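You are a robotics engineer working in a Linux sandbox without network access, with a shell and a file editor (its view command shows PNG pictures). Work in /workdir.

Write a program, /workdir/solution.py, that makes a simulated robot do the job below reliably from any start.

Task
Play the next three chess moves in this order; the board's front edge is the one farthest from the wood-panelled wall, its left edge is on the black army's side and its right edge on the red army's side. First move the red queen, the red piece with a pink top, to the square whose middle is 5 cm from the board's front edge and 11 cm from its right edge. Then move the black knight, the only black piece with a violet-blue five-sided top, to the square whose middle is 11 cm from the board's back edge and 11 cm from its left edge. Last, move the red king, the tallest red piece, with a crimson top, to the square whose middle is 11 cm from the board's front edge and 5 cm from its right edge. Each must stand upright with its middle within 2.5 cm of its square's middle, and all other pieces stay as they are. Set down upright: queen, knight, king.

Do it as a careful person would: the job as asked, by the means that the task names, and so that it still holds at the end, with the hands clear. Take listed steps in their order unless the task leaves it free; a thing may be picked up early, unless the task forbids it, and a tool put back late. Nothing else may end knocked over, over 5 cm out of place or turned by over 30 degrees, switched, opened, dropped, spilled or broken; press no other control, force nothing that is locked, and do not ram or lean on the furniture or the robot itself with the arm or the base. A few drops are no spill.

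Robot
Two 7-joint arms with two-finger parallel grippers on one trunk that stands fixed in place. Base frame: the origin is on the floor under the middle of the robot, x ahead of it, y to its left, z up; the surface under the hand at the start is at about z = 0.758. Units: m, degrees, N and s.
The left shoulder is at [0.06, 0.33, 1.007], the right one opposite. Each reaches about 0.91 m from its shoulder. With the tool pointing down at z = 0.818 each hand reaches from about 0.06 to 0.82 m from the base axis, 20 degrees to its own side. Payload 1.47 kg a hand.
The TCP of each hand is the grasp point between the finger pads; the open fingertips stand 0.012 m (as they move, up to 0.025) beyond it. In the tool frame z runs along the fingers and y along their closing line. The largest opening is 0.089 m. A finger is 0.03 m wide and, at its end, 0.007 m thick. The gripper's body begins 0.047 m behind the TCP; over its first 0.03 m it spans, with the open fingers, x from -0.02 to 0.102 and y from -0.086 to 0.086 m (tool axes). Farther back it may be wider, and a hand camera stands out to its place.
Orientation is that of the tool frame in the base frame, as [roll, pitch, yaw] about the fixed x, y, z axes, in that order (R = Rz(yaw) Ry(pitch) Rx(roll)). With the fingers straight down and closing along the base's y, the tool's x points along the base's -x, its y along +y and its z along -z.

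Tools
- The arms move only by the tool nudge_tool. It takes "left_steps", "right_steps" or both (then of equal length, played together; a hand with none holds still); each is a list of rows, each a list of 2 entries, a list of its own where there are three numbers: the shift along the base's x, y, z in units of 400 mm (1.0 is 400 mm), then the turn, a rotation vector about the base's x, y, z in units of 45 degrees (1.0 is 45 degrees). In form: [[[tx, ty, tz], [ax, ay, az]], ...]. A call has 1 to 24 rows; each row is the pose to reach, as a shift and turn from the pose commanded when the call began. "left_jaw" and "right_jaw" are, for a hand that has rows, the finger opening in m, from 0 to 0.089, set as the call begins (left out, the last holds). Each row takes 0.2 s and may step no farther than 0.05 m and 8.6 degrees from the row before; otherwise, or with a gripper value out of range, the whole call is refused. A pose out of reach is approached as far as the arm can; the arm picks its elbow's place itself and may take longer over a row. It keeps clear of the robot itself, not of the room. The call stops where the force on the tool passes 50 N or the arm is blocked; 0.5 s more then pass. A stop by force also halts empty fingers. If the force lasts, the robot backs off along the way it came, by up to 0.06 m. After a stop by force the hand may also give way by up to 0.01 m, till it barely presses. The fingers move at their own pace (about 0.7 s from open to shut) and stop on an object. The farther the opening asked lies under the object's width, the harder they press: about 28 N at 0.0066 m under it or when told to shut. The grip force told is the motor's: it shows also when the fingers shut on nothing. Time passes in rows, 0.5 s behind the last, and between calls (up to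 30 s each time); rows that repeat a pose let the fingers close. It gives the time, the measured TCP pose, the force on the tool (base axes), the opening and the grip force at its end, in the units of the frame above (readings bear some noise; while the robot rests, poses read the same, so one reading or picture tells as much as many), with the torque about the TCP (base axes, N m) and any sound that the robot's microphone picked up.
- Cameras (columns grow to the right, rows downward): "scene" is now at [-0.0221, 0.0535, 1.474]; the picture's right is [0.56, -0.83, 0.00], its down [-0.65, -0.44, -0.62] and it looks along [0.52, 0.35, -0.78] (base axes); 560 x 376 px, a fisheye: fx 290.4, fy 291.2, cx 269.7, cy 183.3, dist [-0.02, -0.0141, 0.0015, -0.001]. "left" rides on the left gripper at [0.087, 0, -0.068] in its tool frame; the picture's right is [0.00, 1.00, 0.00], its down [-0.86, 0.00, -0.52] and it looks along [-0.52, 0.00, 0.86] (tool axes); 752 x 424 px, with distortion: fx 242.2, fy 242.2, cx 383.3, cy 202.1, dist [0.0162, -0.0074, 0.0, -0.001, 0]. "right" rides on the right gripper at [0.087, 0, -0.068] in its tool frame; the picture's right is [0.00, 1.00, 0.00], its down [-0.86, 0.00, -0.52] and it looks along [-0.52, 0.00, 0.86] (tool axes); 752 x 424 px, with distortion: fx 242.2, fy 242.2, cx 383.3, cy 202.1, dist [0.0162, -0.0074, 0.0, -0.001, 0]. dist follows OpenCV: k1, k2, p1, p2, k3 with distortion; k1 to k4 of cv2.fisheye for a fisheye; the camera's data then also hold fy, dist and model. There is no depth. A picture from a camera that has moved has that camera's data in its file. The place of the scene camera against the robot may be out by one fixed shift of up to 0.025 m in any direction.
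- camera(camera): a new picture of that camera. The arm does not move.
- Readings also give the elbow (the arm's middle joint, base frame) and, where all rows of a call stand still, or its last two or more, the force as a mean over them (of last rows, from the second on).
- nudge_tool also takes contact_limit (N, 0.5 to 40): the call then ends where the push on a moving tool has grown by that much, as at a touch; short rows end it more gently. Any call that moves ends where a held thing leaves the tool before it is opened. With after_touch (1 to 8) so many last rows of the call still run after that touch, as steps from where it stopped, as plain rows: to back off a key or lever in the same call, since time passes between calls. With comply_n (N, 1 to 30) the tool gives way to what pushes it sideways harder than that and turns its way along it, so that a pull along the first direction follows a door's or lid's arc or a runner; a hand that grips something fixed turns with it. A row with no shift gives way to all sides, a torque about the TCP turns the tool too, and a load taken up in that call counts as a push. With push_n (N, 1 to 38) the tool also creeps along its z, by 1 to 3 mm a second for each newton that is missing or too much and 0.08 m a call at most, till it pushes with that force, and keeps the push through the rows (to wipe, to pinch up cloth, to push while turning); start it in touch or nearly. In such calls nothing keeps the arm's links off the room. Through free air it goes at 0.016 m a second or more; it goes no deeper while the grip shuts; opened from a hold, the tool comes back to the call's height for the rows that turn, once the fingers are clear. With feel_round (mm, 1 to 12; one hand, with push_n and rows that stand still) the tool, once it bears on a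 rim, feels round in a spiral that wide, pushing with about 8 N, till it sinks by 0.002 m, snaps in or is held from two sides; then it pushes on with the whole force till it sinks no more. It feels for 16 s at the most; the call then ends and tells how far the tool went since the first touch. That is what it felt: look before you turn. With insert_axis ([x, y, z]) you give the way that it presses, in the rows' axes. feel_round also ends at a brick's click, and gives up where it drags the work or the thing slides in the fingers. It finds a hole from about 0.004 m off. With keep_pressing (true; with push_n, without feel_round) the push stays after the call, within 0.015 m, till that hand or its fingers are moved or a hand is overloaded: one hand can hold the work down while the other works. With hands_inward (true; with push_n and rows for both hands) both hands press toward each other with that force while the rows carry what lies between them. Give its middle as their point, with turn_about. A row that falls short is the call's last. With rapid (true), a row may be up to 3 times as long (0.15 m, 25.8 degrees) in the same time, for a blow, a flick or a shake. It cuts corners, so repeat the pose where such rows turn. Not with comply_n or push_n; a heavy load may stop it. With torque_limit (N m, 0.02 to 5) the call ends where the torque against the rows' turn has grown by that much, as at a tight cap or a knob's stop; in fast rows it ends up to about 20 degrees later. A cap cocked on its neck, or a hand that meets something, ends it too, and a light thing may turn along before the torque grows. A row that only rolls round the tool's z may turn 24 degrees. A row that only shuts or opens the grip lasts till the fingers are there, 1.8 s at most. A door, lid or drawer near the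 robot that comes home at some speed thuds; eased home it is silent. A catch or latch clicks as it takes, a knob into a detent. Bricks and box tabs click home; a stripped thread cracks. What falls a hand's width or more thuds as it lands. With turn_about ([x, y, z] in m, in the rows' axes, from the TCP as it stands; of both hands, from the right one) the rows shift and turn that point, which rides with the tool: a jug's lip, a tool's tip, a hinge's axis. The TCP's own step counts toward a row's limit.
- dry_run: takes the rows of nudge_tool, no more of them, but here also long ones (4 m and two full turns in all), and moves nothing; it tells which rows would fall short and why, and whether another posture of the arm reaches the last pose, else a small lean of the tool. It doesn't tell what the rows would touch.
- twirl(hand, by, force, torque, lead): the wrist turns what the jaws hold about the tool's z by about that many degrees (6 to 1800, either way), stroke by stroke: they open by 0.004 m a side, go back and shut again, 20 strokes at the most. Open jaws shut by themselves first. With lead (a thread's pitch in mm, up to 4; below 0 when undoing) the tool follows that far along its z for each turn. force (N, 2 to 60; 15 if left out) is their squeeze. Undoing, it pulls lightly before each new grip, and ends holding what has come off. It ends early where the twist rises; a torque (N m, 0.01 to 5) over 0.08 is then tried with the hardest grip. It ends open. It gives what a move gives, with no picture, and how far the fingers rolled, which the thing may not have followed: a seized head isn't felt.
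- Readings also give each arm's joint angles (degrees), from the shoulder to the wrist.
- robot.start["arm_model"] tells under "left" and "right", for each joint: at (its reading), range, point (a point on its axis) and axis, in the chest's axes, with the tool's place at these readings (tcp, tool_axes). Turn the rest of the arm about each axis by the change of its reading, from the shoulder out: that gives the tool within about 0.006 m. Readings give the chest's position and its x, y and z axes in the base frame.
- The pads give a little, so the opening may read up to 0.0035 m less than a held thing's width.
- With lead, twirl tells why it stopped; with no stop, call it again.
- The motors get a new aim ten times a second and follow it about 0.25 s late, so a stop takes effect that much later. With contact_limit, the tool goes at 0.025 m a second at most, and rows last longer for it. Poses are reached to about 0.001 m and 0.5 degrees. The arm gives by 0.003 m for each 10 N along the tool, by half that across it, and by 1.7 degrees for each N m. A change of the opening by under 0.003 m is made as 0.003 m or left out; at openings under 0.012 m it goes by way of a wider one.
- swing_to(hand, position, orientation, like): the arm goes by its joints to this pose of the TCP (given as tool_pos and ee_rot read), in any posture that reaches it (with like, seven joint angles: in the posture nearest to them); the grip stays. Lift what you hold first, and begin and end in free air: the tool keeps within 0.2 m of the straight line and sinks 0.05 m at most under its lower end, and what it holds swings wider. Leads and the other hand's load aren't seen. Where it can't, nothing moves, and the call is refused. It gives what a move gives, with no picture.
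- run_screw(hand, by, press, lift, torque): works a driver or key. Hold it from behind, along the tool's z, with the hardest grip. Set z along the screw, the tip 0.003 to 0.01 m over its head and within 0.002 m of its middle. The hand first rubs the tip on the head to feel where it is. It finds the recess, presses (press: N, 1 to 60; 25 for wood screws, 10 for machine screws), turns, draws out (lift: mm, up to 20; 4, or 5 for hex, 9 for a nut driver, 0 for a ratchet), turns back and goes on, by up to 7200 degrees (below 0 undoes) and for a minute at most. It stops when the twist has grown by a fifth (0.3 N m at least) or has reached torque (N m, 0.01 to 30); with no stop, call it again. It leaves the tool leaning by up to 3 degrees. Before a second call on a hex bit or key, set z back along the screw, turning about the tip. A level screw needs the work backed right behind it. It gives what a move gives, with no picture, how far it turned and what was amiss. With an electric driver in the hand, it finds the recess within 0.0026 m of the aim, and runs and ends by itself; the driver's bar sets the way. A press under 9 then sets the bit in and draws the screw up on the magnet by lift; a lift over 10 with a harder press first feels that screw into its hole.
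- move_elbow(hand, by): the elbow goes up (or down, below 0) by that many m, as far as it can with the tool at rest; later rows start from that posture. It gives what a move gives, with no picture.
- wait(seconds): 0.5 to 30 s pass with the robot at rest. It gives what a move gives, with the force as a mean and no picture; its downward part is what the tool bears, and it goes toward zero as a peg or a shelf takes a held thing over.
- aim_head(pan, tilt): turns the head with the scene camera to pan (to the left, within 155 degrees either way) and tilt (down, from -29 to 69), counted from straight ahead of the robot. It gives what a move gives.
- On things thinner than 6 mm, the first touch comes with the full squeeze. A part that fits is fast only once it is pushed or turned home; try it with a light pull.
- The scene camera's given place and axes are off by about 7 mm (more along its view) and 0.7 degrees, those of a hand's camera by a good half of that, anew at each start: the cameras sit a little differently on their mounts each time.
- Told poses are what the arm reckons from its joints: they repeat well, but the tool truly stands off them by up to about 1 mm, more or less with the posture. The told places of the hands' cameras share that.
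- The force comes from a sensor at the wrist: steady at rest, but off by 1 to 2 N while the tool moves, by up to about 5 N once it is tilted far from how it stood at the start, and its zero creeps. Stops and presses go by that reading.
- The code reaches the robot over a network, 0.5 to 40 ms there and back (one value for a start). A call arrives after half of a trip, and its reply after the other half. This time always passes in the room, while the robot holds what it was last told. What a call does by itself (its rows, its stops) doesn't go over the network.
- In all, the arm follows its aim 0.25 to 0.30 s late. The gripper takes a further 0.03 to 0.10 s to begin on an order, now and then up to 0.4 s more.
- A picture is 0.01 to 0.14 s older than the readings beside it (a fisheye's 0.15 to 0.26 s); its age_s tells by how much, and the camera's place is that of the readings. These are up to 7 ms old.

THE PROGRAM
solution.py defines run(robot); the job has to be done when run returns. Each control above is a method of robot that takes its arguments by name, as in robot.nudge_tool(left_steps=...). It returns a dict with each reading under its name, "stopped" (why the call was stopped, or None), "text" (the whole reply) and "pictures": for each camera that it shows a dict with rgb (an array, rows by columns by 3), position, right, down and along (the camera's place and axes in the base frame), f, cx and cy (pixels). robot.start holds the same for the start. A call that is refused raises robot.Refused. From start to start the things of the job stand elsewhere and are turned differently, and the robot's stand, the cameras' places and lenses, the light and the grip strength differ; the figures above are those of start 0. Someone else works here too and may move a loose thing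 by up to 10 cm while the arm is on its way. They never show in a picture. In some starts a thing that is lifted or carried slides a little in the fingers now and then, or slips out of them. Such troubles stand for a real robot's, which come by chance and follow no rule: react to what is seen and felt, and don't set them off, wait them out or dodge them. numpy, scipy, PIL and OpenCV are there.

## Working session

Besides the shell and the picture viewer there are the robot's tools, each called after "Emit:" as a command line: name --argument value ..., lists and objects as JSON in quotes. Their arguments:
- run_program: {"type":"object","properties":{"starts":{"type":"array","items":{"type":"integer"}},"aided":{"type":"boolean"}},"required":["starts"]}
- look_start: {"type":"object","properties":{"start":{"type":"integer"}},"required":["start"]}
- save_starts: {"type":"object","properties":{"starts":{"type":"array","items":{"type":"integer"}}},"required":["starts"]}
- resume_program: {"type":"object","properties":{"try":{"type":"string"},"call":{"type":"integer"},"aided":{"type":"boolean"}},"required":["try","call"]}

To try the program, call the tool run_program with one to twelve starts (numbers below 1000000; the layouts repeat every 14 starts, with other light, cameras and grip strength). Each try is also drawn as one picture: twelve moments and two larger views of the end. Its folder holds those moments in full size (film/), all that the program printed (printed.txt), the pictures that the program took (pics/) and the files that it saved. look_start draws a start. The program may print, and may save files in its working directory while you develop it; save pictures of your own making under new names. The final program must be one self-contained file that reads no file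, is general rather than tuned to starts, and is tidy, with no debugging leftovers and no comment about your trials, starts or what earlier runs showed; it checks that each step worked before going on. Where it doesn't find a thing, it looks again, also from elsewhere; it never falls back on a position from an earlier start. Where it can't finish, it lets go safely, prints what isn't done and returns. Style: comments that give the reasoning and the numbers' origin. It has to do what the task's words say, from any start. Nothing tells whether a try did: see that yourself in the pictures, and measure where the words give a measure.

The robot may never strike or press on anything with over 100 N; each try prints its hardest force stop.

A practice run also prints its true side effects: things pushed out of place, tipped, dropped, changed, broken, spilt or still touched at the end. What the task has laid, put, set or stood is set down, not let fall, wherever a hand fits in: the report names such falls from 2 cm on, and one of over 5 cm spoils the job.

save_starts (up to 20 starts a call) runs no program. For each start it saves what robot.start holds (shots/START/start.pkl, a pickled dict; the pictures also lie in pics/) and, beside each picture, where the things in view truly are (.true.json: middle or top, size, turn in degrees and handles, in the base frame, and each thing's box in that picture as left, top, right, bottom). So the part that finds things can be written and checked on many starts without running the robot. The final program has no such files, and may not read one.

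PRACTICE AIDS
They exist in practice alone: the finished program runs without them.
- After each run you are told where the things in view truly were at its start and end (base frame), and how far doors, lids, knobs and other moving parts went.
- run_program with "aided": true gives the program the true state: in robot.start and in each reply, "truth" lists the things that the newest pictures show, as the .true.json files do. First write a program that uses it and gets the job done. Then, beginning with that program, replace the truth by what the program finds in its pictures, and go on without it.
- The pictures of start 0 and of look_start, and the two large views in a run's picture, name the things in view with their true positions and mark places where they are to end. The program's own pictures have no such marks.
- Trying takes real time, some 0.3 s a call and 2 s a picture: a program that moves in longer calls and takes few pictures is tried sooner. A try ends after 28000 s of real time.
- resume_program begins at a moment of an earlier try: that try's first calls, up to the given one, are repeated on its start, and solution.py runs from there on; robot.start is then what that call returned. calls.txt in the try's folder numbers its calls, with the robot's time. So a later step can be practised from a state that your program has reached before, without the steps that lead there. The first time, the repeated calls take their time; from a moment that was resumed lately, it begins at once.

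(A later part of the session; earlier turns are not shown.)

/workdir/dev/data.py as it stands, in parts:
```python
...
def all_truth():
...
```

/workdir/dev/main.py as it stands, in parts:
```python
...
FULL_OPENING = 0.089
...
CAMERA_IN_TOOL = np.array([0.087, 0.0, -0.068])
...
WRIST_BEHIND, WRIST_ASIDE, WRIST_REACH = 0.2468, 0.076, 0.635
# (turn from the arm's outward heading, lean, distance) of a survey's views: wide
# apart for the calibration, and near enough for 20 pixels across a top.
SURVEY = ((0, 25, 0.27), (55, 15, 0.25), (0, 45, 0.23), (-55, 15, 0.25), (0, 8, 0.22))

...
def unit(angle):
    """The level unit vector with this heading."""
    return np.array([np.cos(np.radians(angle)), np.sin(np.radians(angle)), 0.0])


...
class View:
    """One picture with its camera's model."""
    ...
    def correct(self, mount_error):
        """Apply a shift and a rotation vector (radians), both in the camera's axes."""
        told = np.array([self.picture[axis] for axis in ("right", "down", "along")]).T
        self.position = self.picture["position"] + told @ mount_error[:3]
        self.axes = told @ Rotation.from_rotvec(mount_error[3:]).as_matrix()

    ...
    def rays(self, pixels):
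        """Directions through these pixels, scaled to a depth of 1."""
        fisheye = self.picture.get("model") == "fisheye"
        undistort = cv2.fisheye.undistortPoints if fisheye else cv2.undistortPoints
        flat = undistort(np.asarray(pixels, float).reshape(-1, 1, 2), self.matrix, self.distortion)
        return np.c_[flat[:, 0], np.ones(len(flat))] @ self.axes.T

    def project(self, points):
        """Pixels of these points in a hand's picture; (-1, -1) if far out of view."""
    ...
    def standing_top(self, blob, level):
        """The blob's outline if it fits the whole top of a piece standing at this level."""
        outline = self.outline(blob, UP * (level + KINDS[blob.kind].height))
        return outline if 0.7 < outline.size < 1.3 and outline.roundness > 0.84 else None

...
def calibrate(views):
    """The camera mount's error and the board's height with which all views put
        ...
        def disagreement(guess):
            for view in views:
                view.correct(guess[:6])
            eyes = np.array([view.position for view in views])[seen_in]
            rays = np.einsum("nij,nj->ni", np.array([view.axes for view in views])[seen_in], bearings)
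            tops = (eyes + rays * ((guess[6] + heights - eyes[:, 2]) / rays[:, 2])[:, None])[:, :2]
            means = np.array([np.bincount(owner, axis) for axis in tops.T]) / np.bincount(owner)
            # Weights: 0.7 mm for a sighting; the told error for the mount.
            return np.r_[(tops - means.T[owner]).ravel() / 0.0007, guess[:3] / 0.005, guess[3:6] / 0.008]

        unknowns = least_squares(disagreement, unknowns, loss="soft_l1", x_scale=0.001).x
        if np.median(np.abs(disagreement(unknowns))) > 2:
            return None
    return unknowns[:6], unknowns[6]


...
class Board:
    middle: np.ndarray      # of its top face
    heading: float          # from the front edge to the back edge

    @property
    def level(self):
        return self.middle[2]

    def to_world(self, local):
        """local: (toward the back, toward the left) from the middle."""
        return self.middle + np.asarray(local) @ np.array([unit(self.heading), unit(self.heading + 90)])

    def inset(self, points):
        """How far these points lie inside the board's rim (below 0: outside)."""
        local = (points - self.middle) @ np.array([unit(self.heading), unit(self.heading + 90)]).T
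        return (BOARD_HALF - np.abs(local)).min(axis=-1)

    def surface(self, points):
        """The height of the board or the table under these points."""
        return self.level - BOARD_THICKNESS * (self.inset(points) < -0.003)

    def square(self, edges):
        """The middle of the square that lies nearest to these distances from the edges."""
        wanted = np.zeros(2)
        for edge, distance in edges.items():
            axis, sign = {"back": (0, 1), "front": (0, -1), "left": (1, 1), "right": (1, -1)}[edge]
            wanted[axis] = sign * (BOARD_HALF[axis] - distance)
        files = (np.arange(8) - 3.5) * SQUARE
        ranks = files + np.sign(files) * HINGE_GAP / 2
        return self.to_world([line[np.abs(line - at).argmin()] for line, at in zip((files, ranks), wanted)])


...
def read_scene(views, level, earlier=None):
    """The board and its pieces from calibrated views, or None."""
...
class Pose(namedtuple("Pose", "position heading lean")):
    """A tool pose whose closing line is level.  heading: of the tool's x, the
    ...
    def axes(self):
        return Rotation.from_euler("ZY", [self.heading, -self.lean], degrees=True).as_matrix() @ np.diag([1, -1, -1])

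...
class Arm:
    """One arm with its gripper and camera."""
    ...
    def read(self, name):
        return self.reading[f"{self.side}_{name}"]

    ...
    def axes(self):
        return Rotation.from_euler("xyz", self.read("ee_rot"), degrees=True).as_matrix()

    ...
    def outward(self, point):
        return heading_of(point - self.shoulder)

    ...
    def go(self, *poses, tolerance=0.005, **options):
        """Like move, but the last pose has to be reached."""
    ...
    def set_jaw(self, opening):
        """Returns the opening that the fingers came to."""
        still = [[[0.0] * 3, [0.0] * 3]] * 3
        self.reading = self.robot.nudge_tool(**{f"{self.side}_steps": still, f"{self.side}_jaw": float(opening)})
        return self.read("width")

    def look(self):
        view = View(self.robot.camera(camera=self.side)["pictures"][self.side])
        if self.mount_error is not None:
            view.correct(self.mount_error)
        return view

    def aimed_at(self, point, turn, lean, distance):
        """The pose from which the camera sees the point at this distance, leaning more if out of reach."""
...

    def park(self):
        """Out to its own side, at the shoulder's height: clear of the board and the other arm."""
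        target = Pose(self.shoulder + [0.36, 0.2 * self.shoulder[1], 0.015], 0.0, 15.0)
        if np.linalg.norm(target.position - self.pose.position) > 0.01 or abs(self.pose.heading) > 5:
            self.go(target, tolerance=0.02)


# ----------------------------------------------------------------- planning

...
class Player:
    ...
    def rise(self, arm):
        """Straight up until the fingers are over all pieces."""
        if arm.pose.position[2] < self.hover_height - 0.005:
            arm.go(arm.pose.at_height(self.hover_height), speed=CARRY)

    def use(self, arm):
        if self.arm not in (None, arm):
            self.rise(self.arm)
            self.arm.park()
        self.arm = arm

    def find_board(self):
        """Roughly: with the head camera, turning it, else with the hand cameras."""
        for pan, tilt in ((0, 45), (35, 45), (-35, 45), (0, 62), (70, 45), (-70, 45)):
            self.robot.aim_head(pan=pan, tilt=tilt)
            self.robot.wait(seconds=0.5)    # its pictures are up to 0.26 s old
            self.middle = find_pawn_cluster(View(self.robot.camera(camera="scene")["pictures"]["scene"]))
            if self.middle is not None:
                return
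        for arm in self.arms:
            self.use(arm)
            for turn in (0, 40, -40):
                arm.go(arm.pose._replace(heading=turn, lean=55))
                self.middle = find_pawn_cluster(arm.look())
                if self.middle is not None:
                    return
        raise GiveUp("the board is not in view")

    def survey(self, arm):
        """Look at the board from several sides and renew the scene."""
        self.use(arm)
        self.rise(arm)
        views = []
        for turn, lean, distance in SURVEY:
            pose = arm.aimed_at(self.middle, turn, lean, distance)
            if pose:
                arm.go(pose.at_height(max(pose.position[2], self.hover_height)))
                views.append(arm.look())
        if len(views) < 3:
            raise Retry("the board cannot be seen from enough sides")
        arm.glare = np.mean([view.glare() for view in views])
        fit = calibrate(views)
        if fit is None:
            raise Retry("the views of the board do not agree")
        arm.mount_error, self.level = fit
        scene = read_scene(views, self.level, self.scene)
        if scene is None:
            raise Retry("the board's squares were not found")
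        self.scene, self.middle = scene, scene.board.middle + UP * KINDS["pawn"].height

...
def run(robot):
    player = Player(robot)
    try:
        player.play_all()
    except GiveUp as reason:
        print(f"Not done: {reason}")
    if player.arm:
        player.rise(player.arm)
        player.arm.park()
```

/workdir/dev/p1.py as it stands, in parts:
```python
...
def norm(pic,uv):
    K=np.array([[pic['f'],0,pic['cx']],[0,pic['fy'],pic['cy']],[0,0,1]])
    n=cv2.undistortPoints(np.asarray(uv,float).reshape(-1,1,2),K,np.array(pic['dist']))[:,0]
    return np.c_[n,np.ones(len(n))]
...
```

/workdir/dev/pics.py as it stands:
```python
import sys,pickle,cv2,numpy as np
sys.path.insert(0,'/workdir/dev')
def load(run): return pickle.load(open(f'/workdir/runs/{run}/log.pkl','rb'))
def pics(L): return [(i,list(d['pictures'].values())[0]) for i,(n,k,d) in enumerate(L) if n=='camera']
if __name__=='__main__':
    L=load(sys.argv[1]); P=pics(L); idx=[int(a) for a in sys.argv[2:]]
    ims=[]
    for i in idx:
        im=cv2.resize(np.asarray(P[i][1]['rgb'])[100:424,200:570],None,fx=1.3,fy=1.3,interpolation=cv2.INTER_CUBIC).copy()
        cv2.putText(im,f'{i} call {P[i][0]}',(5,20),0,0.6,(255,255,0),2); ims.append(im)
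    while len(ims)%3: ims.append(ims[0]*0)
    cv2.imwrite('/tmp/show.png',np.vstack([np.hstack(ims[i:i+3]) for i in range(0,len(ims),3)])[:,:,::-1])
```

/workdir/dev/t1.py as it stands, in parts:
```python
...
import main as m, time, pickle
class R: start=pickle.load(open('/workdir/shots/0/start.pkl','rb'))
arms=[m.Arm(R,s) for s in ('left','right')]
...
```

```bash
cd /workdir; cat > dev/calls.py <<'E'
import sys; sys.path.insert(0,'/workdir/dev')
from pics import *
L=load(sys.argv[1]); a,b=int(sys.argv[2]),int(sys.argv[3])
for i,(n,k,d) in list(enumerate(L))[a:b]:
    if n!='nudge_tool': continue
    s='left' if 'left_steps' in k else 'right'
    print(i,s[0],len(k[s+'_steps']),np.round(np.array(k[s+'_steps'][-1][0])*0.4,3),d[s+'_tool_pos'],np.round(d[s+'_ee_rot']).astype(int),np.round(d[s+'_joint angles']).astype(int),d['stopped'] and d['stopped'][:40])
E
python3 dev/calls.py 010_start5 50 112; python3 - <<'E'
import sys; sys.path.insert(0,'/workdir/dev')
from pics import *
L=load('010_start5'); print(L[100][2]['text'][:900])
E
```

```text
50 l 11 [ 0.096 -0.004  0.064] [0.6921, 0.0488, 0.9695] [-180  -15  -82] [ -5  50  48  59 -23  74 -50] None
52 l 10 [-0.024 -0.033 -0.025] [0.6681, 0.0155, 0.944] [-180   -8  -28] [  8  43  32  67 -24  68  11] None
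54 l 13 [-0.248  0.38   0.078] [0.4196, 0.3965, 1.0219] [180 -15   0] [-30 -35  14 142  15  58 -23] None
55 r 3 [0. 0. 0.] [0.42, -0.3959, 1.0212] [-180  -15    0] [ 127   41 -147  141   31   64  -36] None
56 r 15 [ 0.235  0.428 -0.147] [0.6554, 0.032, 0.8738] [180 -25  90] [ 174  -54 -131   76  -19   51  -56] None
58 r 13 [-0.001  0.    -0.052] [0.6542, 0.0327, 0.8219] [180 -25  90] [ 172  -59 -130   78  -25   47  -54] None
60 r 3 [0. 0. 0.] [0.6542, 0.0327, 0.822] [180 -25  90] [ 172  -59 -130   78  -25   47  -54] None
62 r 5 [ 0.001 -0.     0.015] [0.6542, 0.0324, 0.8366] [180 -25  90] [ 172  -58 -129   78  -25   48  -54] None
64 r 14 [ 0.059 -0.032  0.   ] [0.7135, 0.0008, 0.8372] [-180  -25   90] [ 176  -68 -127   56  -28   61  -59] None
66 r 20 [-0.001 -0.    -0.021] [0.7132, -0.0002, 0.8218] [180 -25  90] [ 175  -69 -127   59  -29   58  -59] stopped in row 16 (right hand): the forc
68 r 3 [0. 0. 0.] [0.7132, -0.0002, 0.8218] [180 -25  90] [ 175  -69 -127   59  -29   58  -59] None
69 r 9 [0.    0.    0.052] [0.7126, 0.0009, 0.874] [180 -25  90] [ 175  -66 -124   56  -29   64  -58] None
70 r 11 [-0.083 -0.038  0.103] [0.6294, -0.0373, 0.977] [-180  -25   28] [ 160  -26 -126  103  -32   39   20] None
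72 r 10 [ 0.063 -0.012 -0.009] [0.6921, -0.0493, 0.9685] [180 -14  82] [ 171  -55 -119   58  -36   77  -45] None
74 r 11 [-0.095 -0.004 -0.064] [0.5969, -0.0536, 0.9049] [-180  -45   27] [ 175  -20 -156  118 -101    0   89] None
76 r 11 [0.058 0.075 0.064] [0.6496, 0.0117, 0.9608] [-180  -18  -22] [175 -66 -92  68 -85  95  84] None
77 r 3 [0.006 0.01  0.008] [0.65, 0.0122, 0.9613] [-180  -18  -22] [175 -66 -93  68 -85  95  84] None
78 r 3 [0.005 0.01  0.007] [0.6499, 0.0123, 0.9614] [-180  -18  -22] [175 -66 -93  68 -85  95  84] None
79 r 9 [-0.021 -0.049  0.016] [0.6296, -0.0374, 0.977] [180 -25  27] [147 -71 -80  98 -86  78  41] None
81 r 10 [ 0.063 -0.012 -0.009] [0.6918, -0.0494, 0.9686] [-180  -15   82] [167 -75 -81  56 -74  94 -36] None
83 r 11 [-0.095 -0.004 -0.064] [0.5971, -0.053, 0.9046] [-180  -45   27] [ 130  -82  -86  125 -119   61   59] None
85 r 11 [0.058 0.075 0.064] [0.649, 0.0125, 0.9604] [180 -18 -21] [175 -70 -88  68 -90  98  84] None
86 r 4 [0.006 0.009 0.008] [0.6491, 0.0123, 0.9604] [180 -18 -21] [175 -70 -88  68 -90  98  84] None
87 r 4 [0.006 0.01  0.008] [0.6491, 0.0123, 0.9604] [180 -18 -21] [175 -70 -88  68 -90  98  84] None
88 r 9 [-0.02  -0.049  0.017] [0.629, -0.0368, 0.9778] [180 -25  27] [148 -76 -77  98 -90  82  41] None
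90 r 10 [ 0.063 -0.013 -0.009] [0.6926, -0.0497, 0.9686] [-180  -15   82] [167 -77 -77  56 -77  95 -35] None
92 r 11 [-0.095 -0.004 -0.064] [0.5962, -0.053, 0.9043] [180 -45  28] [ 131  -89  -84  126 -122   66   56] None
94 r 11 [0.059 0.075 0.064] [0.6492, 0.0131, 0.9614] [-180  -18  -22] [175 -68 -90  68 -88  96  84] None
95 r 3 [0.006 0.009 0.007] [0.649, 0.0134, 0.9613] [-180  -18  -22] [175 -68 -90  68 -88  96  84] None
96 r 3 [0.006 0.008 0.007] [0.649, 0.0134, 0.9613] [-180  -18  -22] [175 -68 -90  68 -88  96  84] None
97 r 9 [-0.02  -0.05   0.016] [0.6287, -0.0365, 0.9774] [-180  -25   27] [147 -74 -78  98 -88  80  42] None
99 r 10 [ 0.063 -0.013 -0.009] [0.6928, -0.0498, 0.9679] [-180  -15   82] [167 -76 -79  56 -76  94 -36] None
101 r 11 [-0.096 -0.003 -0.064] [0.5966, -0.0532, 0.905] [180 -45  27] [ 131  -85  -85  125 -120   64   58] None
103 r 11 [0.059 0.075 0.063] [0.6496, 0.0127, 0.9612] [-180  -18  -21] [175 -67 -91  68 -86  96  84] None
104 r 3 [0.006 0.009 0.007] [0.6495, 0.0128, 0.961] [-180  -18  -21] [175 -67 -91  68 -86  96  84] None
105 r 3 [0.006 0.009 0.007] [0.6495, 0.0127, 0.961] [-180  -18  -21] [175 -67 -91  68 -86  96  84] None
106 r 9 [-0.02  -0.05   0.016] [0.6292, -0.0371, 0.9782] [-180  -25   27] [147 -72 -79  98 -87  79  42] None
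108 r 10 [ 0.063 -0.012 -0.01 ] [0.6921, -0.0492, 0.9676] [180 -15  82] [167 -75 -81  56 -73  93 -36] None
110 r 11 [-0.095 -0.004 -0.063] [0.5967, -0.0537, 0.9044] [180 -45  28] [ 130  -84  -86  125 -119   62   58] None
taken
```

```bash
cd /workdir; python3 dev/calls.py 010_start5 0 20 | cut -c1-130; python3 - <<'E'
import sys,glob,os; sys.path.insert(0,'/workdir/dev')
from pics import *
for run in sorted(glob.glob('runs/010*')+glob.glob('runs/009*')):
    L=load(os.path.basename(run))
    for s in ('left','right'):
        J=np.array([d[s+'_joint angles'] for n,k,d in L if n=='nudge_tool' and s+'_steps' in k])
        print(run[5:],s[0],J[0].round().astype(int),'min',J[2:].min(0).round().astype(int) if len(J)>2 else '','max',J[2:].max(0).round().astype(int) if len(J)>2 else '')
E
```

```text
0 l 13 [-0.014  0.143 -0.005] [0.4333, 0.2636, 1.0271] [-180   -8  -86] [ 25 -22 -17 128   2  70 -77] None
1 l 14 [-0.013  0.132 -0.005] [0.4196, 0.3961, 1.0217] [180 -15   0] [ -2 -34  -8 143  -2  56  -9] None
2 r 13 [ 0.007 -0.091 -0.009] [0.4138, -0.3119, 1.0301] [-180   -8   86] [ 39 -30 -34 131  -9  74 -75] None
3 r 14 [ 0.006 -0.084 -0.008] [0.42, -0.3958, 1.0223] [-180  -15    0] [  9 -36 -18 143 -10  57  -2] None
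7 r 12 [ 0.225  0.358 -0.045] [0.6444, -0.0379, 0.9772] [180 -25  27] [ 27  19   0 100   0  36   0] None
9 r 10 [ 0.063 -0.013 -0.009] [0.7078, -0.0516, 0.9687] [-180  -15   81] [ 14  47  10  52   6  75 -62] None
11 r 11 [-0.095 -0.002 -0.064] [0.613, -0.0537, 0.905] [180 -45  27] [ 24  18   9 127  34 -11 -32] None
13 r 11 [0.059 0.074 0.064] [0.6714, 0.0199, 0.9678] [180 -15 -28] [ 59  57 -56  52  33  78  47] None
15 r 10 [ 0.012 -0.038 -0.024] [0.6835, -0.0181, 0.9448] [-180   -8   26] [ 50  50 -44  60  34  73 -14] None
17 r 3 [0. 0. 0.] [0.6835, -0.018, 0.9448] [-180   -8   26] [ 50  50 -44  60  34  73 -14] None
18 r 5 [ 0.03  -0.084 -0.07 ] [0.7139, -0.1024, 0.874] [180  -5   8] [ 44  55 -44  64  36  70  -5] None
009_start1 l [ 22 -21 -15 132   3  67 -79] min  max 
009_start1 r [-106   24  111  118  -16   70  -75] min [-148  -63   37   54   17    2  -91] max [-60 -20 148 141 107  80  44]
009_start2 l [ 19 -21 -12 132   4  67 -81] min [-46 -38 -11  54 -51 -11 -43] max [ 35  56  60 141  25  76  66]
009_start2 r [ 60 -34 -50 126 -18  76 -68] min [  11   17 -144   57   11  -16  -94] max [122  62  28 141 104  80  49]
009_start3 l [  3 -15   0 130   8  64 -87] min [-130   12   14   53 -113   -4  -53] max [ 21  70 134 140 -10  77 104]
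009_start3 r [ 49 -34 -41 132 -15  74 -69] min [  18   20 -147   53    6  -11  -80] max [126  63   9 141  95  78  43]
009_start4 l [ 22 -21 -15 130   3  68 -79] min  max 
009_start4 r [ 47 -35 -39 130 -14  76 -70] min [   8   16 -144   56    5  -15 -108] max [122  60  26 141 118  77  50]
010_start10 l [ -4  -8   8 122  10  65 -87] min  max 
010_start10 r [ 75 -30 -71 121 -22  70 -73] min [  27   14 -144   57   12   -4 -109] max [122  64 -15 141 118  80  42]
010_start11 l [ 52 -33 -41 129 -14  75 -68] min [-129  -35  -26   50 -106  -12  -53] max [ 46  74 134 142  16  80  97]
010_start11 r [ 58 -30 -52 131 -17  67 -71] min [  14   17 -144   58    9  -14  -92] max [122  62  24 141 101  80  49]
010_start12 l [  7 -17  -1 129   8  66 -84] min [-128   18  -36   55 -104  -18  -59] max [ 50  66 134 140 -13  79  94]
010_start12 r [ 57 -35 -53 131 -20  71 -71] min [   6   17 -146   57    8  -16  -95] max [126  62  32 141 104  80  49]
010_start13 l [-16  -7  17 121  10  66 -89] min [-136  -70   16   51 -100   -2 -104] max [ 20  57 123 142 109  91  91]
010_start13 r [-116   29  120  125  -18   70  -73] min [-142  -64   36   58   17    1  -86] max [-58 -19 149 141 102  82  44]
010_start5 l [ 25 -22 -17 128   2  70 -77] min [-30 -35 -24  59 -54 -14 -50] max [ 41  50  48 142  15  74  66]
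010_start5 r [ 39 -30 -34 131  -9  74 -75] min [  14  -92 -156   52 -122  -11  -88] max [176  58  10 141 100 112  89]
010_start6 l [ 20 -19 -18 130   2  68 -84] min [-129  -35  -46   53 -112  -20  -52] max [ 53  71 134 142  16  78 102]
010_start6 r [ 50 -33 -40 129 -14  76 -69] min [  19   20 -147   54    6  -11  -82] max [126  62  10 141  96  78  43]
010_start7 l [ 71 -26 -60 124 -16  68 -68] min  max 
010_start7 r [ 56 -30 -49 127 -15  72 -71] min [  -1   12 -144   57    7  -17 -107] max [122  60  37 141 116  77  50]
010_start8 l [ 28 -24 -22 129  -1  72 -78] min [-130  -35  -29   54 -104  -15  -54] max [ 45  72 135 143  13  79  95]
010_start8 r [-114   23  119  124  -13   66  -75] min [-143  -63   36   57   15    1  -89] max [-58 -18 152 141 102  82  44]
010_start9 l [ 19 -24 -15 130   2  71 -81] min [-129  -34  -49   52 -111  -20  -52] max [ 59  71 134 142  14  78 101]
010_start9 r [-36  -8  35 120  14  67 -93] min [-138  -65   37   53   34    3  -79] max [-59 -24 148 141  96  80  40]
```

```bash
cd /workdir; cat > dev/t4.py <<'E'
import sys,glob,os; sys.path.insert(0,'/workdir/dev')
from pics import *
import main as m, data, pickle
if not os.path.exists('/tmp/T.pkl'): pickle.dump(data.all_truth(),open('/tmp/T.pkl','wb'))
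T=pickle.load(open('/tmp/T.pkl','rb')); TX=np.array(list(T))
def surveys(L,n=5):
    cur=[]
    for i,(nm,k,d) in enumerate(L):
        if nm=='camera' and k['camera']!='scene':
            p=d['pictures'][k['camera']]
            if p['position'][2]>0.985:
                cur.append(p)
                if len(cur)==n: yield k['camera'],cur; cur=[]
            else: cur=[]
if __name__=='__main__':
  for run in sorted(sum([glob.glob('runs/'+a+'*') for a in sys.argv[1:]],[])):
    L=load(os.path.basename(run)); seen=set(); print(run[5:],end=' ')
    for side,P in surveys(L):
        if side in seen: continue
        seen.add(side)
        V=[m.View(p) for p in P]; err,level=m.calibrate(V); sc=m.read_scene(V,level)
        dy=round((sc.board.middle[1]-0.05)/0.05)*0.05
        E=np.array([min((p.foot[:2]-[0,dy]-t for t in TX),key=np.linalg.norm) for p in sc.pieces]); E=E[np.linalg.norm(E,axis=1)<0.008]
        print(side[0],len(sc.pieces),(E.mean(0)*1e3).round(1),'max %.1f z %.1f'%(np.linalg.norm(E,axis=1).max()*1e3,(level-0.778)*1e3),(err[:3]*1e3).round(),np.degrees(err[3:]).round(1),end=' | ')
    print()
E
python3 dev/t4.py 009 010
```

```text
009_start1 r 31 [ 0.8 -0.8] max 2.4 z -0.8 [ 0. -1.  3.] [-0.   0.1 -0.2] | 
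009_start2 l 31 [0.4 0. ] max 1.9 z -1.2 [-2.  5. -3.] [-0.1  0.1  0.8] | r 31 [-0.4 -0.1] max 1.8 z -0.0 [2. 7. 7.] [-0.3 -0.1 -0.1] | 
009_start3 l 31 [-0.4 -0.2] max 1.7 z -1.1 [-2. -1.  3.] [-0.1 -0.1 -0. ] | r 31 [-0.9 -0.7] max 2.6 z -1.2 [ 1. -0.  4.] [ 0.2  0.  -0.1] | 
009_start4 r 31 [-0.5  0.5] max 2.3 z -0.8 [-3. -0.  3.] [0.4 0.2 0.7] | 
010_start10 r 31 [-0.4  0.5] max 2.3 z -1.0 [ 2. -0.  0.] [-0.1  0.1 -0.5] | 
010_start11 l 31 [ 1.5 -0. ] max 6.8 z -0.8 [ 1. -1.  1.] [ 0.3 -0.1 -1.1] | r 31 [-0.4 -0.2] max 1.7 z -0.7 [-0.  3.  4.] [-0.8  0.2 -0.1] | 
010_start12 r 31 [ 0.8 -1. ] max 2.9 z 0.0 [ 7.  3. -2.] [ 0.3  0.3 -0.3] | l 31 [ 0.2 -0.3] max 1.3 z -0.7 [-2. -0.  7.] [-0.3  0.3 -0. ] | 
010_start13 l 31 [ 0.1 -0.4] max 2.6 z -0.1 [-2. -0.  2.] [ 0.2  0.2 -0.5] | r 31 [-0.8 -1.2] max 3.0 z -0.8 [ 0. -1. -1.] [ 0.3 -0.4 -0.6] | 
010_start5 r 31 [ 0.1 -0.4] max 1.4 z 0.4 [ 3. -2. -0.] [-0.1  0.3  0.1] | l 30 [-0.5 -1. ] max 3.6 z -0.3 [-2. -3. -3.] [ 0.4 -0.2  0.2] | 
010_start6 l 31 [-1.4  1.3] max 4.6 z -2.4 [-3.  4.  5.] [ 0.2 -0.   0.7] | r 31 [-1.4  1.1] max 3.1 z -0.3 [ 1. -0.  8.] [0.2 0.1 0.3] | 
010_start7 r 31 [ 0.1 -0.9] max 1.9 z -0.8 [3. 1. 1.] [-0.1  0.2  0.1] | 
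010_start8 l 31 [0.3 0.2] max 1.8 z -0.7 [-5.  1.  9.] [0.3 0.2 0.3] | r 31 [-0.3 -0.3] max 2.6 z -1.5 [-2. -2.  4.] [ 0.1 -0.3  0.5] | 
010_start9 l 31 [ 0.  -0.5] max 2.3 z 0.3 [-1. -0.  9.] [0.1 0.2 0.1] | r 31 [-0.8 -0.4] max 2.5 z -0.4 [4. 2. 0.] [ 0.2  0.5 -0.6] | 
```

```bash
cd /workdir; cat > dev/t5.py <<'E'
import sys; sys.path.insert(0,'/workdir/dev')
from t4 import *
from scipy.optimize import least_squares
np.set_printoptions(linewidth=200,precision=2,suppress=True)
for run,dy in (('010_start11',-0.05),('010_start6',0)):
  L=load(run); n=0
  for side,P in surveys(L):
    if side!='left': continue
    V=[m.View(p) for p in P]; err,level=m.calibrate(V)
    print(run,'fit',err[:3]*1e3,np.degrees(err[3:]),level,[round(p['age_s'],2) for p in P])
    if n: continue
    n+=1
    # per-view pose from truth
    for v in V:
        pts=[];pix=[]
        for b in v.blobs:
            o=v.standing_top(b,level)
            if not o: continue
            d=np.linalg.norm(o.centre[:2]-[0,dy]-TX,axis=1); k=d.argmin()
            if d[k]<0.008 and T[tuple(TX[k])][0]==b.kind: pts.append([TX[k][0],TX[k][1]+dy,T[tuple(TX[k])][1]]); pix.append(v.project(o.centre)[0])
        pts=np.array(pts);pix=np.array(pix)
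        def f(x): v.correct(x); return (v.project(pts)-pix).ravel()
        r=least_squares(f,np.zeros(6),loss='soft_l1',x_scale=0.001)
        print('   ',len(pts),r.x[:3]*1e3,np.degrees(r.x[3:]),np.abs(r.fun).mean().round(2))
E
python3 dev/t5.py
```

```text
010_start11 fit [ 1.41 -0.67  1.25] [ 0.29 -0.1  -1.06] 0.7771999300233677 [0.1, 0.09, 0.1, 0.11, 0.1]
    26 [-0.12  1.87 -6.41] [0.47 0.08 0.13] 0.25
    26 [-0.85  0.39 -6.89] [0.11 0.09 0.09] 0.27
    26 [ 0.81  0.86 -6.42] [ 0.3  -0.    0.15] 0.33
    23 [ 1.37  0.8  -6.52] [ 0.24 -0.33  0.1 ] 0.31
    25 [ 0.22  1.39 -5.09] [ 0.41 -0.02  0.11] 0.3
010_start11 fit [ 0.45  0.47 -4.6 ] [ 0.24 -0.05 -0.25] 0.7769260766669605 [0.11, 0.1, 0.11, 0.1, 0.1]
010_start11 fit [-0.01  0.31 -3.79] [0.22 0.03 0.  ] 0.7769445462435348 [0.09, 0.09, 0.1, 0.1, 0.09]
010_start6 fit [-3.15  4.25  5.08] [ 0.17 -0.03  0.67] 0.7755796887908873 [0.03, 0.04, 0.04, 0.02, 0.03]
    26 [-3.15  4.89  0.48] [ 0.41  0.18 -0.17] 0.24
    26 [-2.62  3.75  0.42] [-0.07  0.23 -0.11] 0.26
    26 [-2.52  3.68  0.77] [ 0.3  -0.12 -0.16] 0.31
    20 [-3.35  7.97  0.67] [ 0.77 -0.   -0.26] 0.31
    25 [-3.27  5.1   0.22] [ 0.39  0.22 -0.15] 0.3
010_start6 fit [-2.91  5.09  3.73] [0.26 0.11 0.12] 0.774994113996442 [0.03, 0.03, 0.03, 0.03, 0.04]
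010_start6 fit [-1.21  4.85  5.95] [ 0.39 -0.27 -0.1 ] 0.7742138725756796 [0.04, 0.01, 0.02, 0.02, 0.02]
```

```bash
cd /workdir; python3 - <<'E'
s=open('dev/main.py').read()
old=s[s.index("            tops = (eyes + rays * ((guess[6]"):s.index("        unknowns = least_squares(disagreement")]
new='''            depths = (guess[6] + heights - eyes[:, 2]) / rays[:, 2]
            tops = (eyes + rays * depths[:, None])[:, :2]
            means = np.array([np.bincount(owner, axis) for axis in tops.T]) / np.bincount(owner)
            # Sightings count as angles, or a shrunken scene would fit better.
            # Weights: 0.003 radians, under a pixel; the told error for the mount.
            angles = (tops - means.T[owner]) / depths[:, None]
            return np.r_[angles.ravel() / 0.003, guess[:3] / 0.005, guess[3:6] / 0.008]

'''
s=s.replace(old,new)
open('dev/main.py','w').write(s)
E
python3 dev/t4.py 009 010 | cut -c1-170
cat > dev/design.py <<'E'
import sys; sys.path.insert(0,'/workdir/dev')
from t4 import *
from main import *
from scipy.optimize import least_squares
class R: start=pickle.load(open('/workdir/shots/0/start.pkl','rb'))
arms=[Arm(R,s) for s in ('left','right')]
CAM=np.array([[0,1,0],[-0.857,0,-0.515],[-0.515,0,0.857]]).T
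rng=np.random.default_rng(0)
def sim(S,arm,dy,N=25):
    pts=np.array([[k[0],k[1]+dy,v[1]] for k,v in T.items()]); mid=np.array([0.7,0.05+dy,0.8075]); H=pts[:,2]-0.778
    cams=[];info=[]
    for turn,lean,dist,out,left in S:
        o=arm.outward(mid); p=arm.aimed_at(mid+out*unit(o)+left*unit(o+90),turn,lean,dist)
        cams.append((p.position+p.axes@CAMERA_IN_TOOL,p.axes@CAM)); info.append((round(p.lean),round(p.position[2],3)))
    res=[];cnt=None
    for _ in range(N):
        e=np.r_[rng.normal(0,0.003,3),rng.normal(0,0.005,3)]; obs=[]
        for i,(c,A) in enumerate(cams):
            ct=c+A@e[:3]+rng.normal(0,0.0004,3); At=A@Rotation.from_rotvec(e[3:]+rng.normal(0,0.0012,3)).as_matrix()
            l=(pts-ct)@At; u=l[:,:2]/l[:,2:]; px=u*242+[383,202]
            ok=(px[:,0]>15)&(px[:,0]<737)&(px[:,1]>15)&(px[:,1]<390)&~((px[:,1]>245)&(np.abs(np.abs(px[:,0]-383)-125-(px[:,1]-245)*0.5)<30+(px[:,1]-245)*0.5))
            obs+=[(i,j,np.r_[u[j]+rng.normal(0,0.001,2),1]) for j in np.nonzero(ok)[0]]
        vi=np.array([o[0] for o in obs]);pj=np.array([o[1] for o in obs]);B=np.array([o[2] for o in obs]); cnt=np.bincount(pj)
        def tops(x):
            E=np.array([c+A@x[:3] for c,A in cams])[vi]; Q=Rotation.from_rotvec(x[3:6]).as_matrix()
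            r=np.einsum('nij,nj->ni',np.array([A@Q for c,A in cams])[vi],B); d=(x[6]+H[pj]-E[:,2])/r[:,2]
            t=(E+r*d[:,None])[:,:2]; return t,np.array([np.bincount(pj,a) for a in t.T]).T/cnt[:,None],d
        def f(x):
            t,mm,d=tops(x); return np.r_[((t-mm[pj])/d[:,None]).ravel()/0.003,x[:3]/0.005,x[3:6]/0.008]
        x=least_squares(f,np.r_[np.zeros(6),0.778],x_scale=0.001).x
        res.append((np.linalg.norm(tops(x)[1]-pts[:,:2],axis=1).max(),abs(x[6]-0.778)))
    return (np.array(res).mean(0)*1e3).round(2),cnt.min(),info
SETS={'old':[(0,25,.27,0,0),(55,15,.25,0,0),(0,45,.23,0,0),(-55,15,.25,0,0),(0,8,.22,0,0)],
'a':[(0,25,.27,0,0),(55,15,.25,-.02,-.06),(0,32,.24,-.06,0),(-55,15,.25,-.02,.06),(0,15,.22,.04,0)],
'b':[(0,25,.27,0,0),(55,15,.25,-.03,.06),(0,32,.24,-.06,0),(-55,15,.25,-.03,-.06),(0,15,.22,.04,0)],
'c':[(0,25,.27,0,0),(50,15,.25,-.04,-.08),(0,5,.24,-.07,0),(-50,15,.25,-.04,.08),(0,35,.22,.05,0)],
'd':[(0,25,.27,0,0),(50,15,.25,-.04,.08),(0,5,.24,-.07,0),(-50,15,.25,-.04,-.08),(0,35,.22,.05,0)],
'e':[(0,25,.27,0,0),(60,25,.25,-.0,.06),(0,0,.24,-.07,0),(-60,25,.25,-.0,-.06),(0,38,.22,.06,0)],
'f':[(0,25,.27,0,0),(60,25,.25,-.0,-.06),(0,0,.24,-.07,0),(-60,25,.25,-.0,.06),(0,38,.22,.06,0)],
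}
for n,S in SETS.items():
    print(n,*sim(S,arms[0],0)[:2],*sim(S,arms[1],-0.05)[:2],str(sim(S,arms[0],-0.1)).replace('np.float64',''))
E
python3 dev/design.py
```

```text
009_start1 r 31 [ 0.4 -0.6] max 1.8 z -0.7 [ 0. -0.  1.] [ 0.  0. -0.] | 
009_start2 l 31 [ 0.9 -0.5] max 3.2 z -1.2 [-1.  5. -0.] [-0.1  0.   0.1] | r 31 [-0.7 -0.1] max 3.0 z 0.2 [1. 8. 3.] [-0.2 -0.  -0. ] | 
009_start3 l 31 [-0.5 -0.3] max 2.2 z -1.0 [-2. -0.  1.] [-0.  -0.1 -0. ] | r 31 [-1.  -0.6] max 3.0 z -1.0 [ 1. -0.  1.] [ 0.1  0.  -0. ] | 
009_start4 r 31 [-0.9  0.2] max 2.7 z -0.7 [-2. -1.  1.] [0.2 0.1 0.1] | 
010_start10 r 31 [-0.6  0.6] max 2.2 z -1.0 [2. 0. 0.] [-0.   0.1 -0.1] | 
010_start11 l 31 [1.1 0.4] max 4.4 z -0.8 [ 0. -1. -0.] [ 0.2 -0.1 -0.1] | r 31 [-0.6 -0.1] max 2.6 z -0.5 [0. 4. 2.] [-0.5  0.1 -0. ] | 
010_start12 r 31 [ 1.  -0.9] max 2.8 z 0.0 [ 7.  2. -0.] [ 0.1  0.2 -0. ] | l 31 [-0.2 -0.2] max 2.7 z -0.5 [-1.  1.  3.] [-0.2  0.1  0. ] | 
010_start13 l 31 [-0.1 -0.3] max 2.0 z -0.1 [-1. -0.  0.] [ 0.1  0.  -0.1] | r 31 [-0.8 -1.1] max 2.4 z -0.8 [-1. -2. -1.] [ 0.2 -0.2 -0.1] | 
010_start5 r 31 [ 0.1 -0.4] max 1.6 z 0.4 [ 3. -1. -0.] [-0.   0.2  0. ] | l 30 [-0.5 -1.1] max 2.9 z -0.4 [-2. -4. -2.] [ 0.2 -0.1 -0. ] | 
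010_start6 l 31 [-1.4  0.6] max 2.9 z -2.2 [-3.  4.  2.] [ 0.  -0.   0.1] | r 31 [-1.6  1. ] max 5.3 z 0.1 [2. 0. 3.] [0.1 0.1 0. ] | 
010_start7 r 31 [ 0.1 -0.9] max 1.8 z -0.8 [3. 1. 0.] [-0.1  0.1  0. ] | 
010_start8 l 31 [ 0.1 -0.3] max 4.0 z -0.3 [-4.  1.  3.] [0.1 0.  0.1] | r 31 [-0.5 -0.5] max 3.9 z -1.4 [-2. -1.  1.] [ 0.  -0.1  0.1] | 
010_start9 l 31 [-0.  -1.2] max 5.2 z 0.6 [-0.  1.  3.] [0.  0.1 0. ] | r 31 [-0.8 -0.2] max 2.2 z -0.3 [4. 1. 0.] [ 0.1  0.3 -0. ] | 
old [2.19 0.81] 3 [1.86 0.65] 5 (array([2.13, 0.79]), np.int64(4), [(25, (0.978)), (20, (0.964)), (45, (0.905)), (20, (0.964)), (8, (0.944))])
a [1.75 1.54] 3 [2.   1.59] 3 (array([1.98, 1.36]), np.int64(3), [(25, (0.978)), (15, (0.969)), (32, (0.938)), (15, (0.969)), (15, (0.939))])
b [2.33 1.83] 4 [1.96 2.  ] 4 (array([2.22, 2.55]), np.int64(4), [(25, (0.978)), (15, (0.969)), (32, (0.938)), (15, (0.969)), (15, (0.939))])
c [2.04 2.05] 2 [2.12 2.2 ] 2 (array([2.24, 2.27]), np.int64(2), [(25, (0.978)), (15, (0.969)), (5, (0.965)), (15, (0.969)), (35, (0.913))])
d [1.86 1.63] 4 [1.98 1.49] 3 (array([2.14, 2.14]), np.int64(3), [(25, (0.978)), (15, (0.969)), (5, (0.965)), (15, (0.969)), (35, (0.913))])
e [1.96 2.32] 3 [1.76 1.86] 3 (array([2.23, 2.53]), np.int64(3), [(25, (0.978)), (25, (0.958)), (0, (0.966)), (25, (0.958)), (38, (0.908))])
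f [1.98 1.64] 3 [1.84 1.34] 3 (array([2.12, 1.43]), np.int64(3), [(25, (0.978)), (25, (0.958)), (0, (0.966)), (25, (0.958)), (38, (0.908))])
```

```bash
cd /workdir; python3 - <<'E'
s=open('dev/design.py').read()
a=s.index('SETS='); b=s.index('for n,S in')
s=s[:a]+'''SETS={'g':[(0,25,.40,0,0),(55,15,.25,0,0),(0,45,.23,0,0),(-55,15,.25,0,0),(0,8,.20,0,0)],
'h':[(0,25,.38,0,0),(55,15,.25,0,0),(0,35,.21,0,0),(-55,15,.25,0,0),(0,5,.20,0,0)],
'i':[(0,25,.38,0,0),(55,15,.25,0,-.03),(0,35,.21,0,0),(-55,15,.25,0,.03),(0,5,.20,0,0)],
'j':[(0,30,.38,.04,0),(65,20,.25,0,-.03),(0,35,.21,0,0),(-65,20,.25,0,.03),(0,0,.20,-.04,0)],
'k':[(0,30,.38,0,0),(65,20,.25,0,0),(0,38,.21,0,0),(-65,20,.25,0,0),(0,0,.20,0,0)],
'l':[(0,30,.38,0,0),(65,20,.25,0,0.03),(0,38,.21,0,0),(-65,20,.25,0,-0.03),(0,0,.20,0,0)],
}
'''+s[b:]
open('dev/design.py','w').write(s.replace('N=25','N=50'))
E
python3 dev/design.py
```

```text
g [2.  0.7] 3 [1.78 0.78] 4 (array([2.02, 0.84]), np.int64(4), [(25, (1.107)), (20, (0.964)), (45, (0.905)), (20, (0.964)), (8, (0.924))])
h [1.99 1.04] 4 [2.28 0.82] 4 (array([2.28, 1.26]), np.int64(3), [(25, (1.087)), (20, (0.964)), (35, (0.904)), (20, (0.964)), (10, (0.923))])
i [2.38 0.87] 2 [2.35 0.98] 4 (array([2.72, 1.21]), np.int64(2), [(25, (1.087)), (20, (0.964)), (35, (0.904)), (20, (0.964)), (10, (0.923))])
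j [1.78 0.89] 3 [1.78 0.91] 3 (array([1.65, 0.88]), np.int64(2), [(30, (1.078)), (25, (0.958)), (35, (0.904)), (25, (0.958)), (0, (0.929))])
k [1.76 0.77] 4 [1.89 0.84] 4 (array([1.61, 1.01]), np.int64(4), [(30, (1.078)), (25, (0.958)), (38, (0.899)), (25, (0.958)), (10, (0.923))])
l [1.95 0.77] 4 [1.79 0.97] 4 (array([2.  , 0.96]), np.int64(4), [(30, (1.078)), (25, (0.958)), (38, (0.899)), (25, (0.958)), (10, (0.923))])
```

```bash
cd /workdir; python3 - <<'E'
s=open('dev/main.py').read()
s=s.replace("SURVEY = ((0, 25, 0.27), (55, 15, 0.25), (0, 45, 0.23), (-55, 15, 0.25), (0, 8, 0.22))","SURVEY = ((0, 25, 0.38), (60, 20, 0.25), (0, 35, 0.22), (-60, 20, 0.25), (0, 5, 0.21))")
a=s.index('    def park(self):'); b=s.index('# ----------------------------------------------------------------- planning')
s=s[:a]+'''    @property
    def parking(self):
        """Out to its own side, clear of the board and the other arm.  Any nearer
        and the upper arm stands upright, where the shoulder is apt to wind itself up."""
        return Pose(self.shoulder + [0.56, 0.3 * self.shoulder[1], 0.045], 0.0, 0.0)

    def unwind(self):
        """Park with the elbow on top and the turning joints at mid-range.  Start well above the pieces."""
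        pose = self.parking
        try:
            self.reading = self.robot.swing_to(hand=self.side, position=pose.position.tolist(),
                                               orientation=[180.0, 0.0, 0.0], like=PLAIN_POSTURE)
            self.heading = 0.0
        except self.robot.Refused as e:
            print("refused", e)
            self.go(pose, tolerance=0.02)

    def raise_elbow(self):
        """The elbow drifts sideways over many moves, till a joint meets its stop."""
        self.reading = self.robot.move_elbow(hand=self.side, by=0.2)


'''+s[b:]
s=s.replace("# (turn from the arm's outward","PLAIN_POSTURE = [0.0, 20.0, 0.0, 90.0, 0.0, 70.0, 0.0]\n# (turn from the arm's outward")
s=s.replace('''            self.rise(self.arm)
            self.arm.park()
''','''            self.rise(self.arm)
            self.arm.go(self.arm.parking, tolerance=0.02)
''')
s=s.replace('''        for arm in self.arms:
            arm.park()
''','''        for arm in self.arms:
            arm.unwind()
''')
s=s.replace('''    if player.arm:
        player.rise(player.arm)
        player.arm.park()
''','''    player.use(None)
''')
s=s.replace('''                views.append(arm.look())
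        if len(views) < 3:''','''                views.append(arm.look())
        arm.raise_elbow()
        if len(views) < 3:''')
s=s.replace('''        self.rise(arm)
        views = []
''','''        self.rise(arm)
        arm.set_jaw(FULL_OPENING)
        views = []
''')
open('dev/main.py','w').write(s)
E
cat dev/main.py dev/tail.py > solution.py
```

```text
(no output)
```

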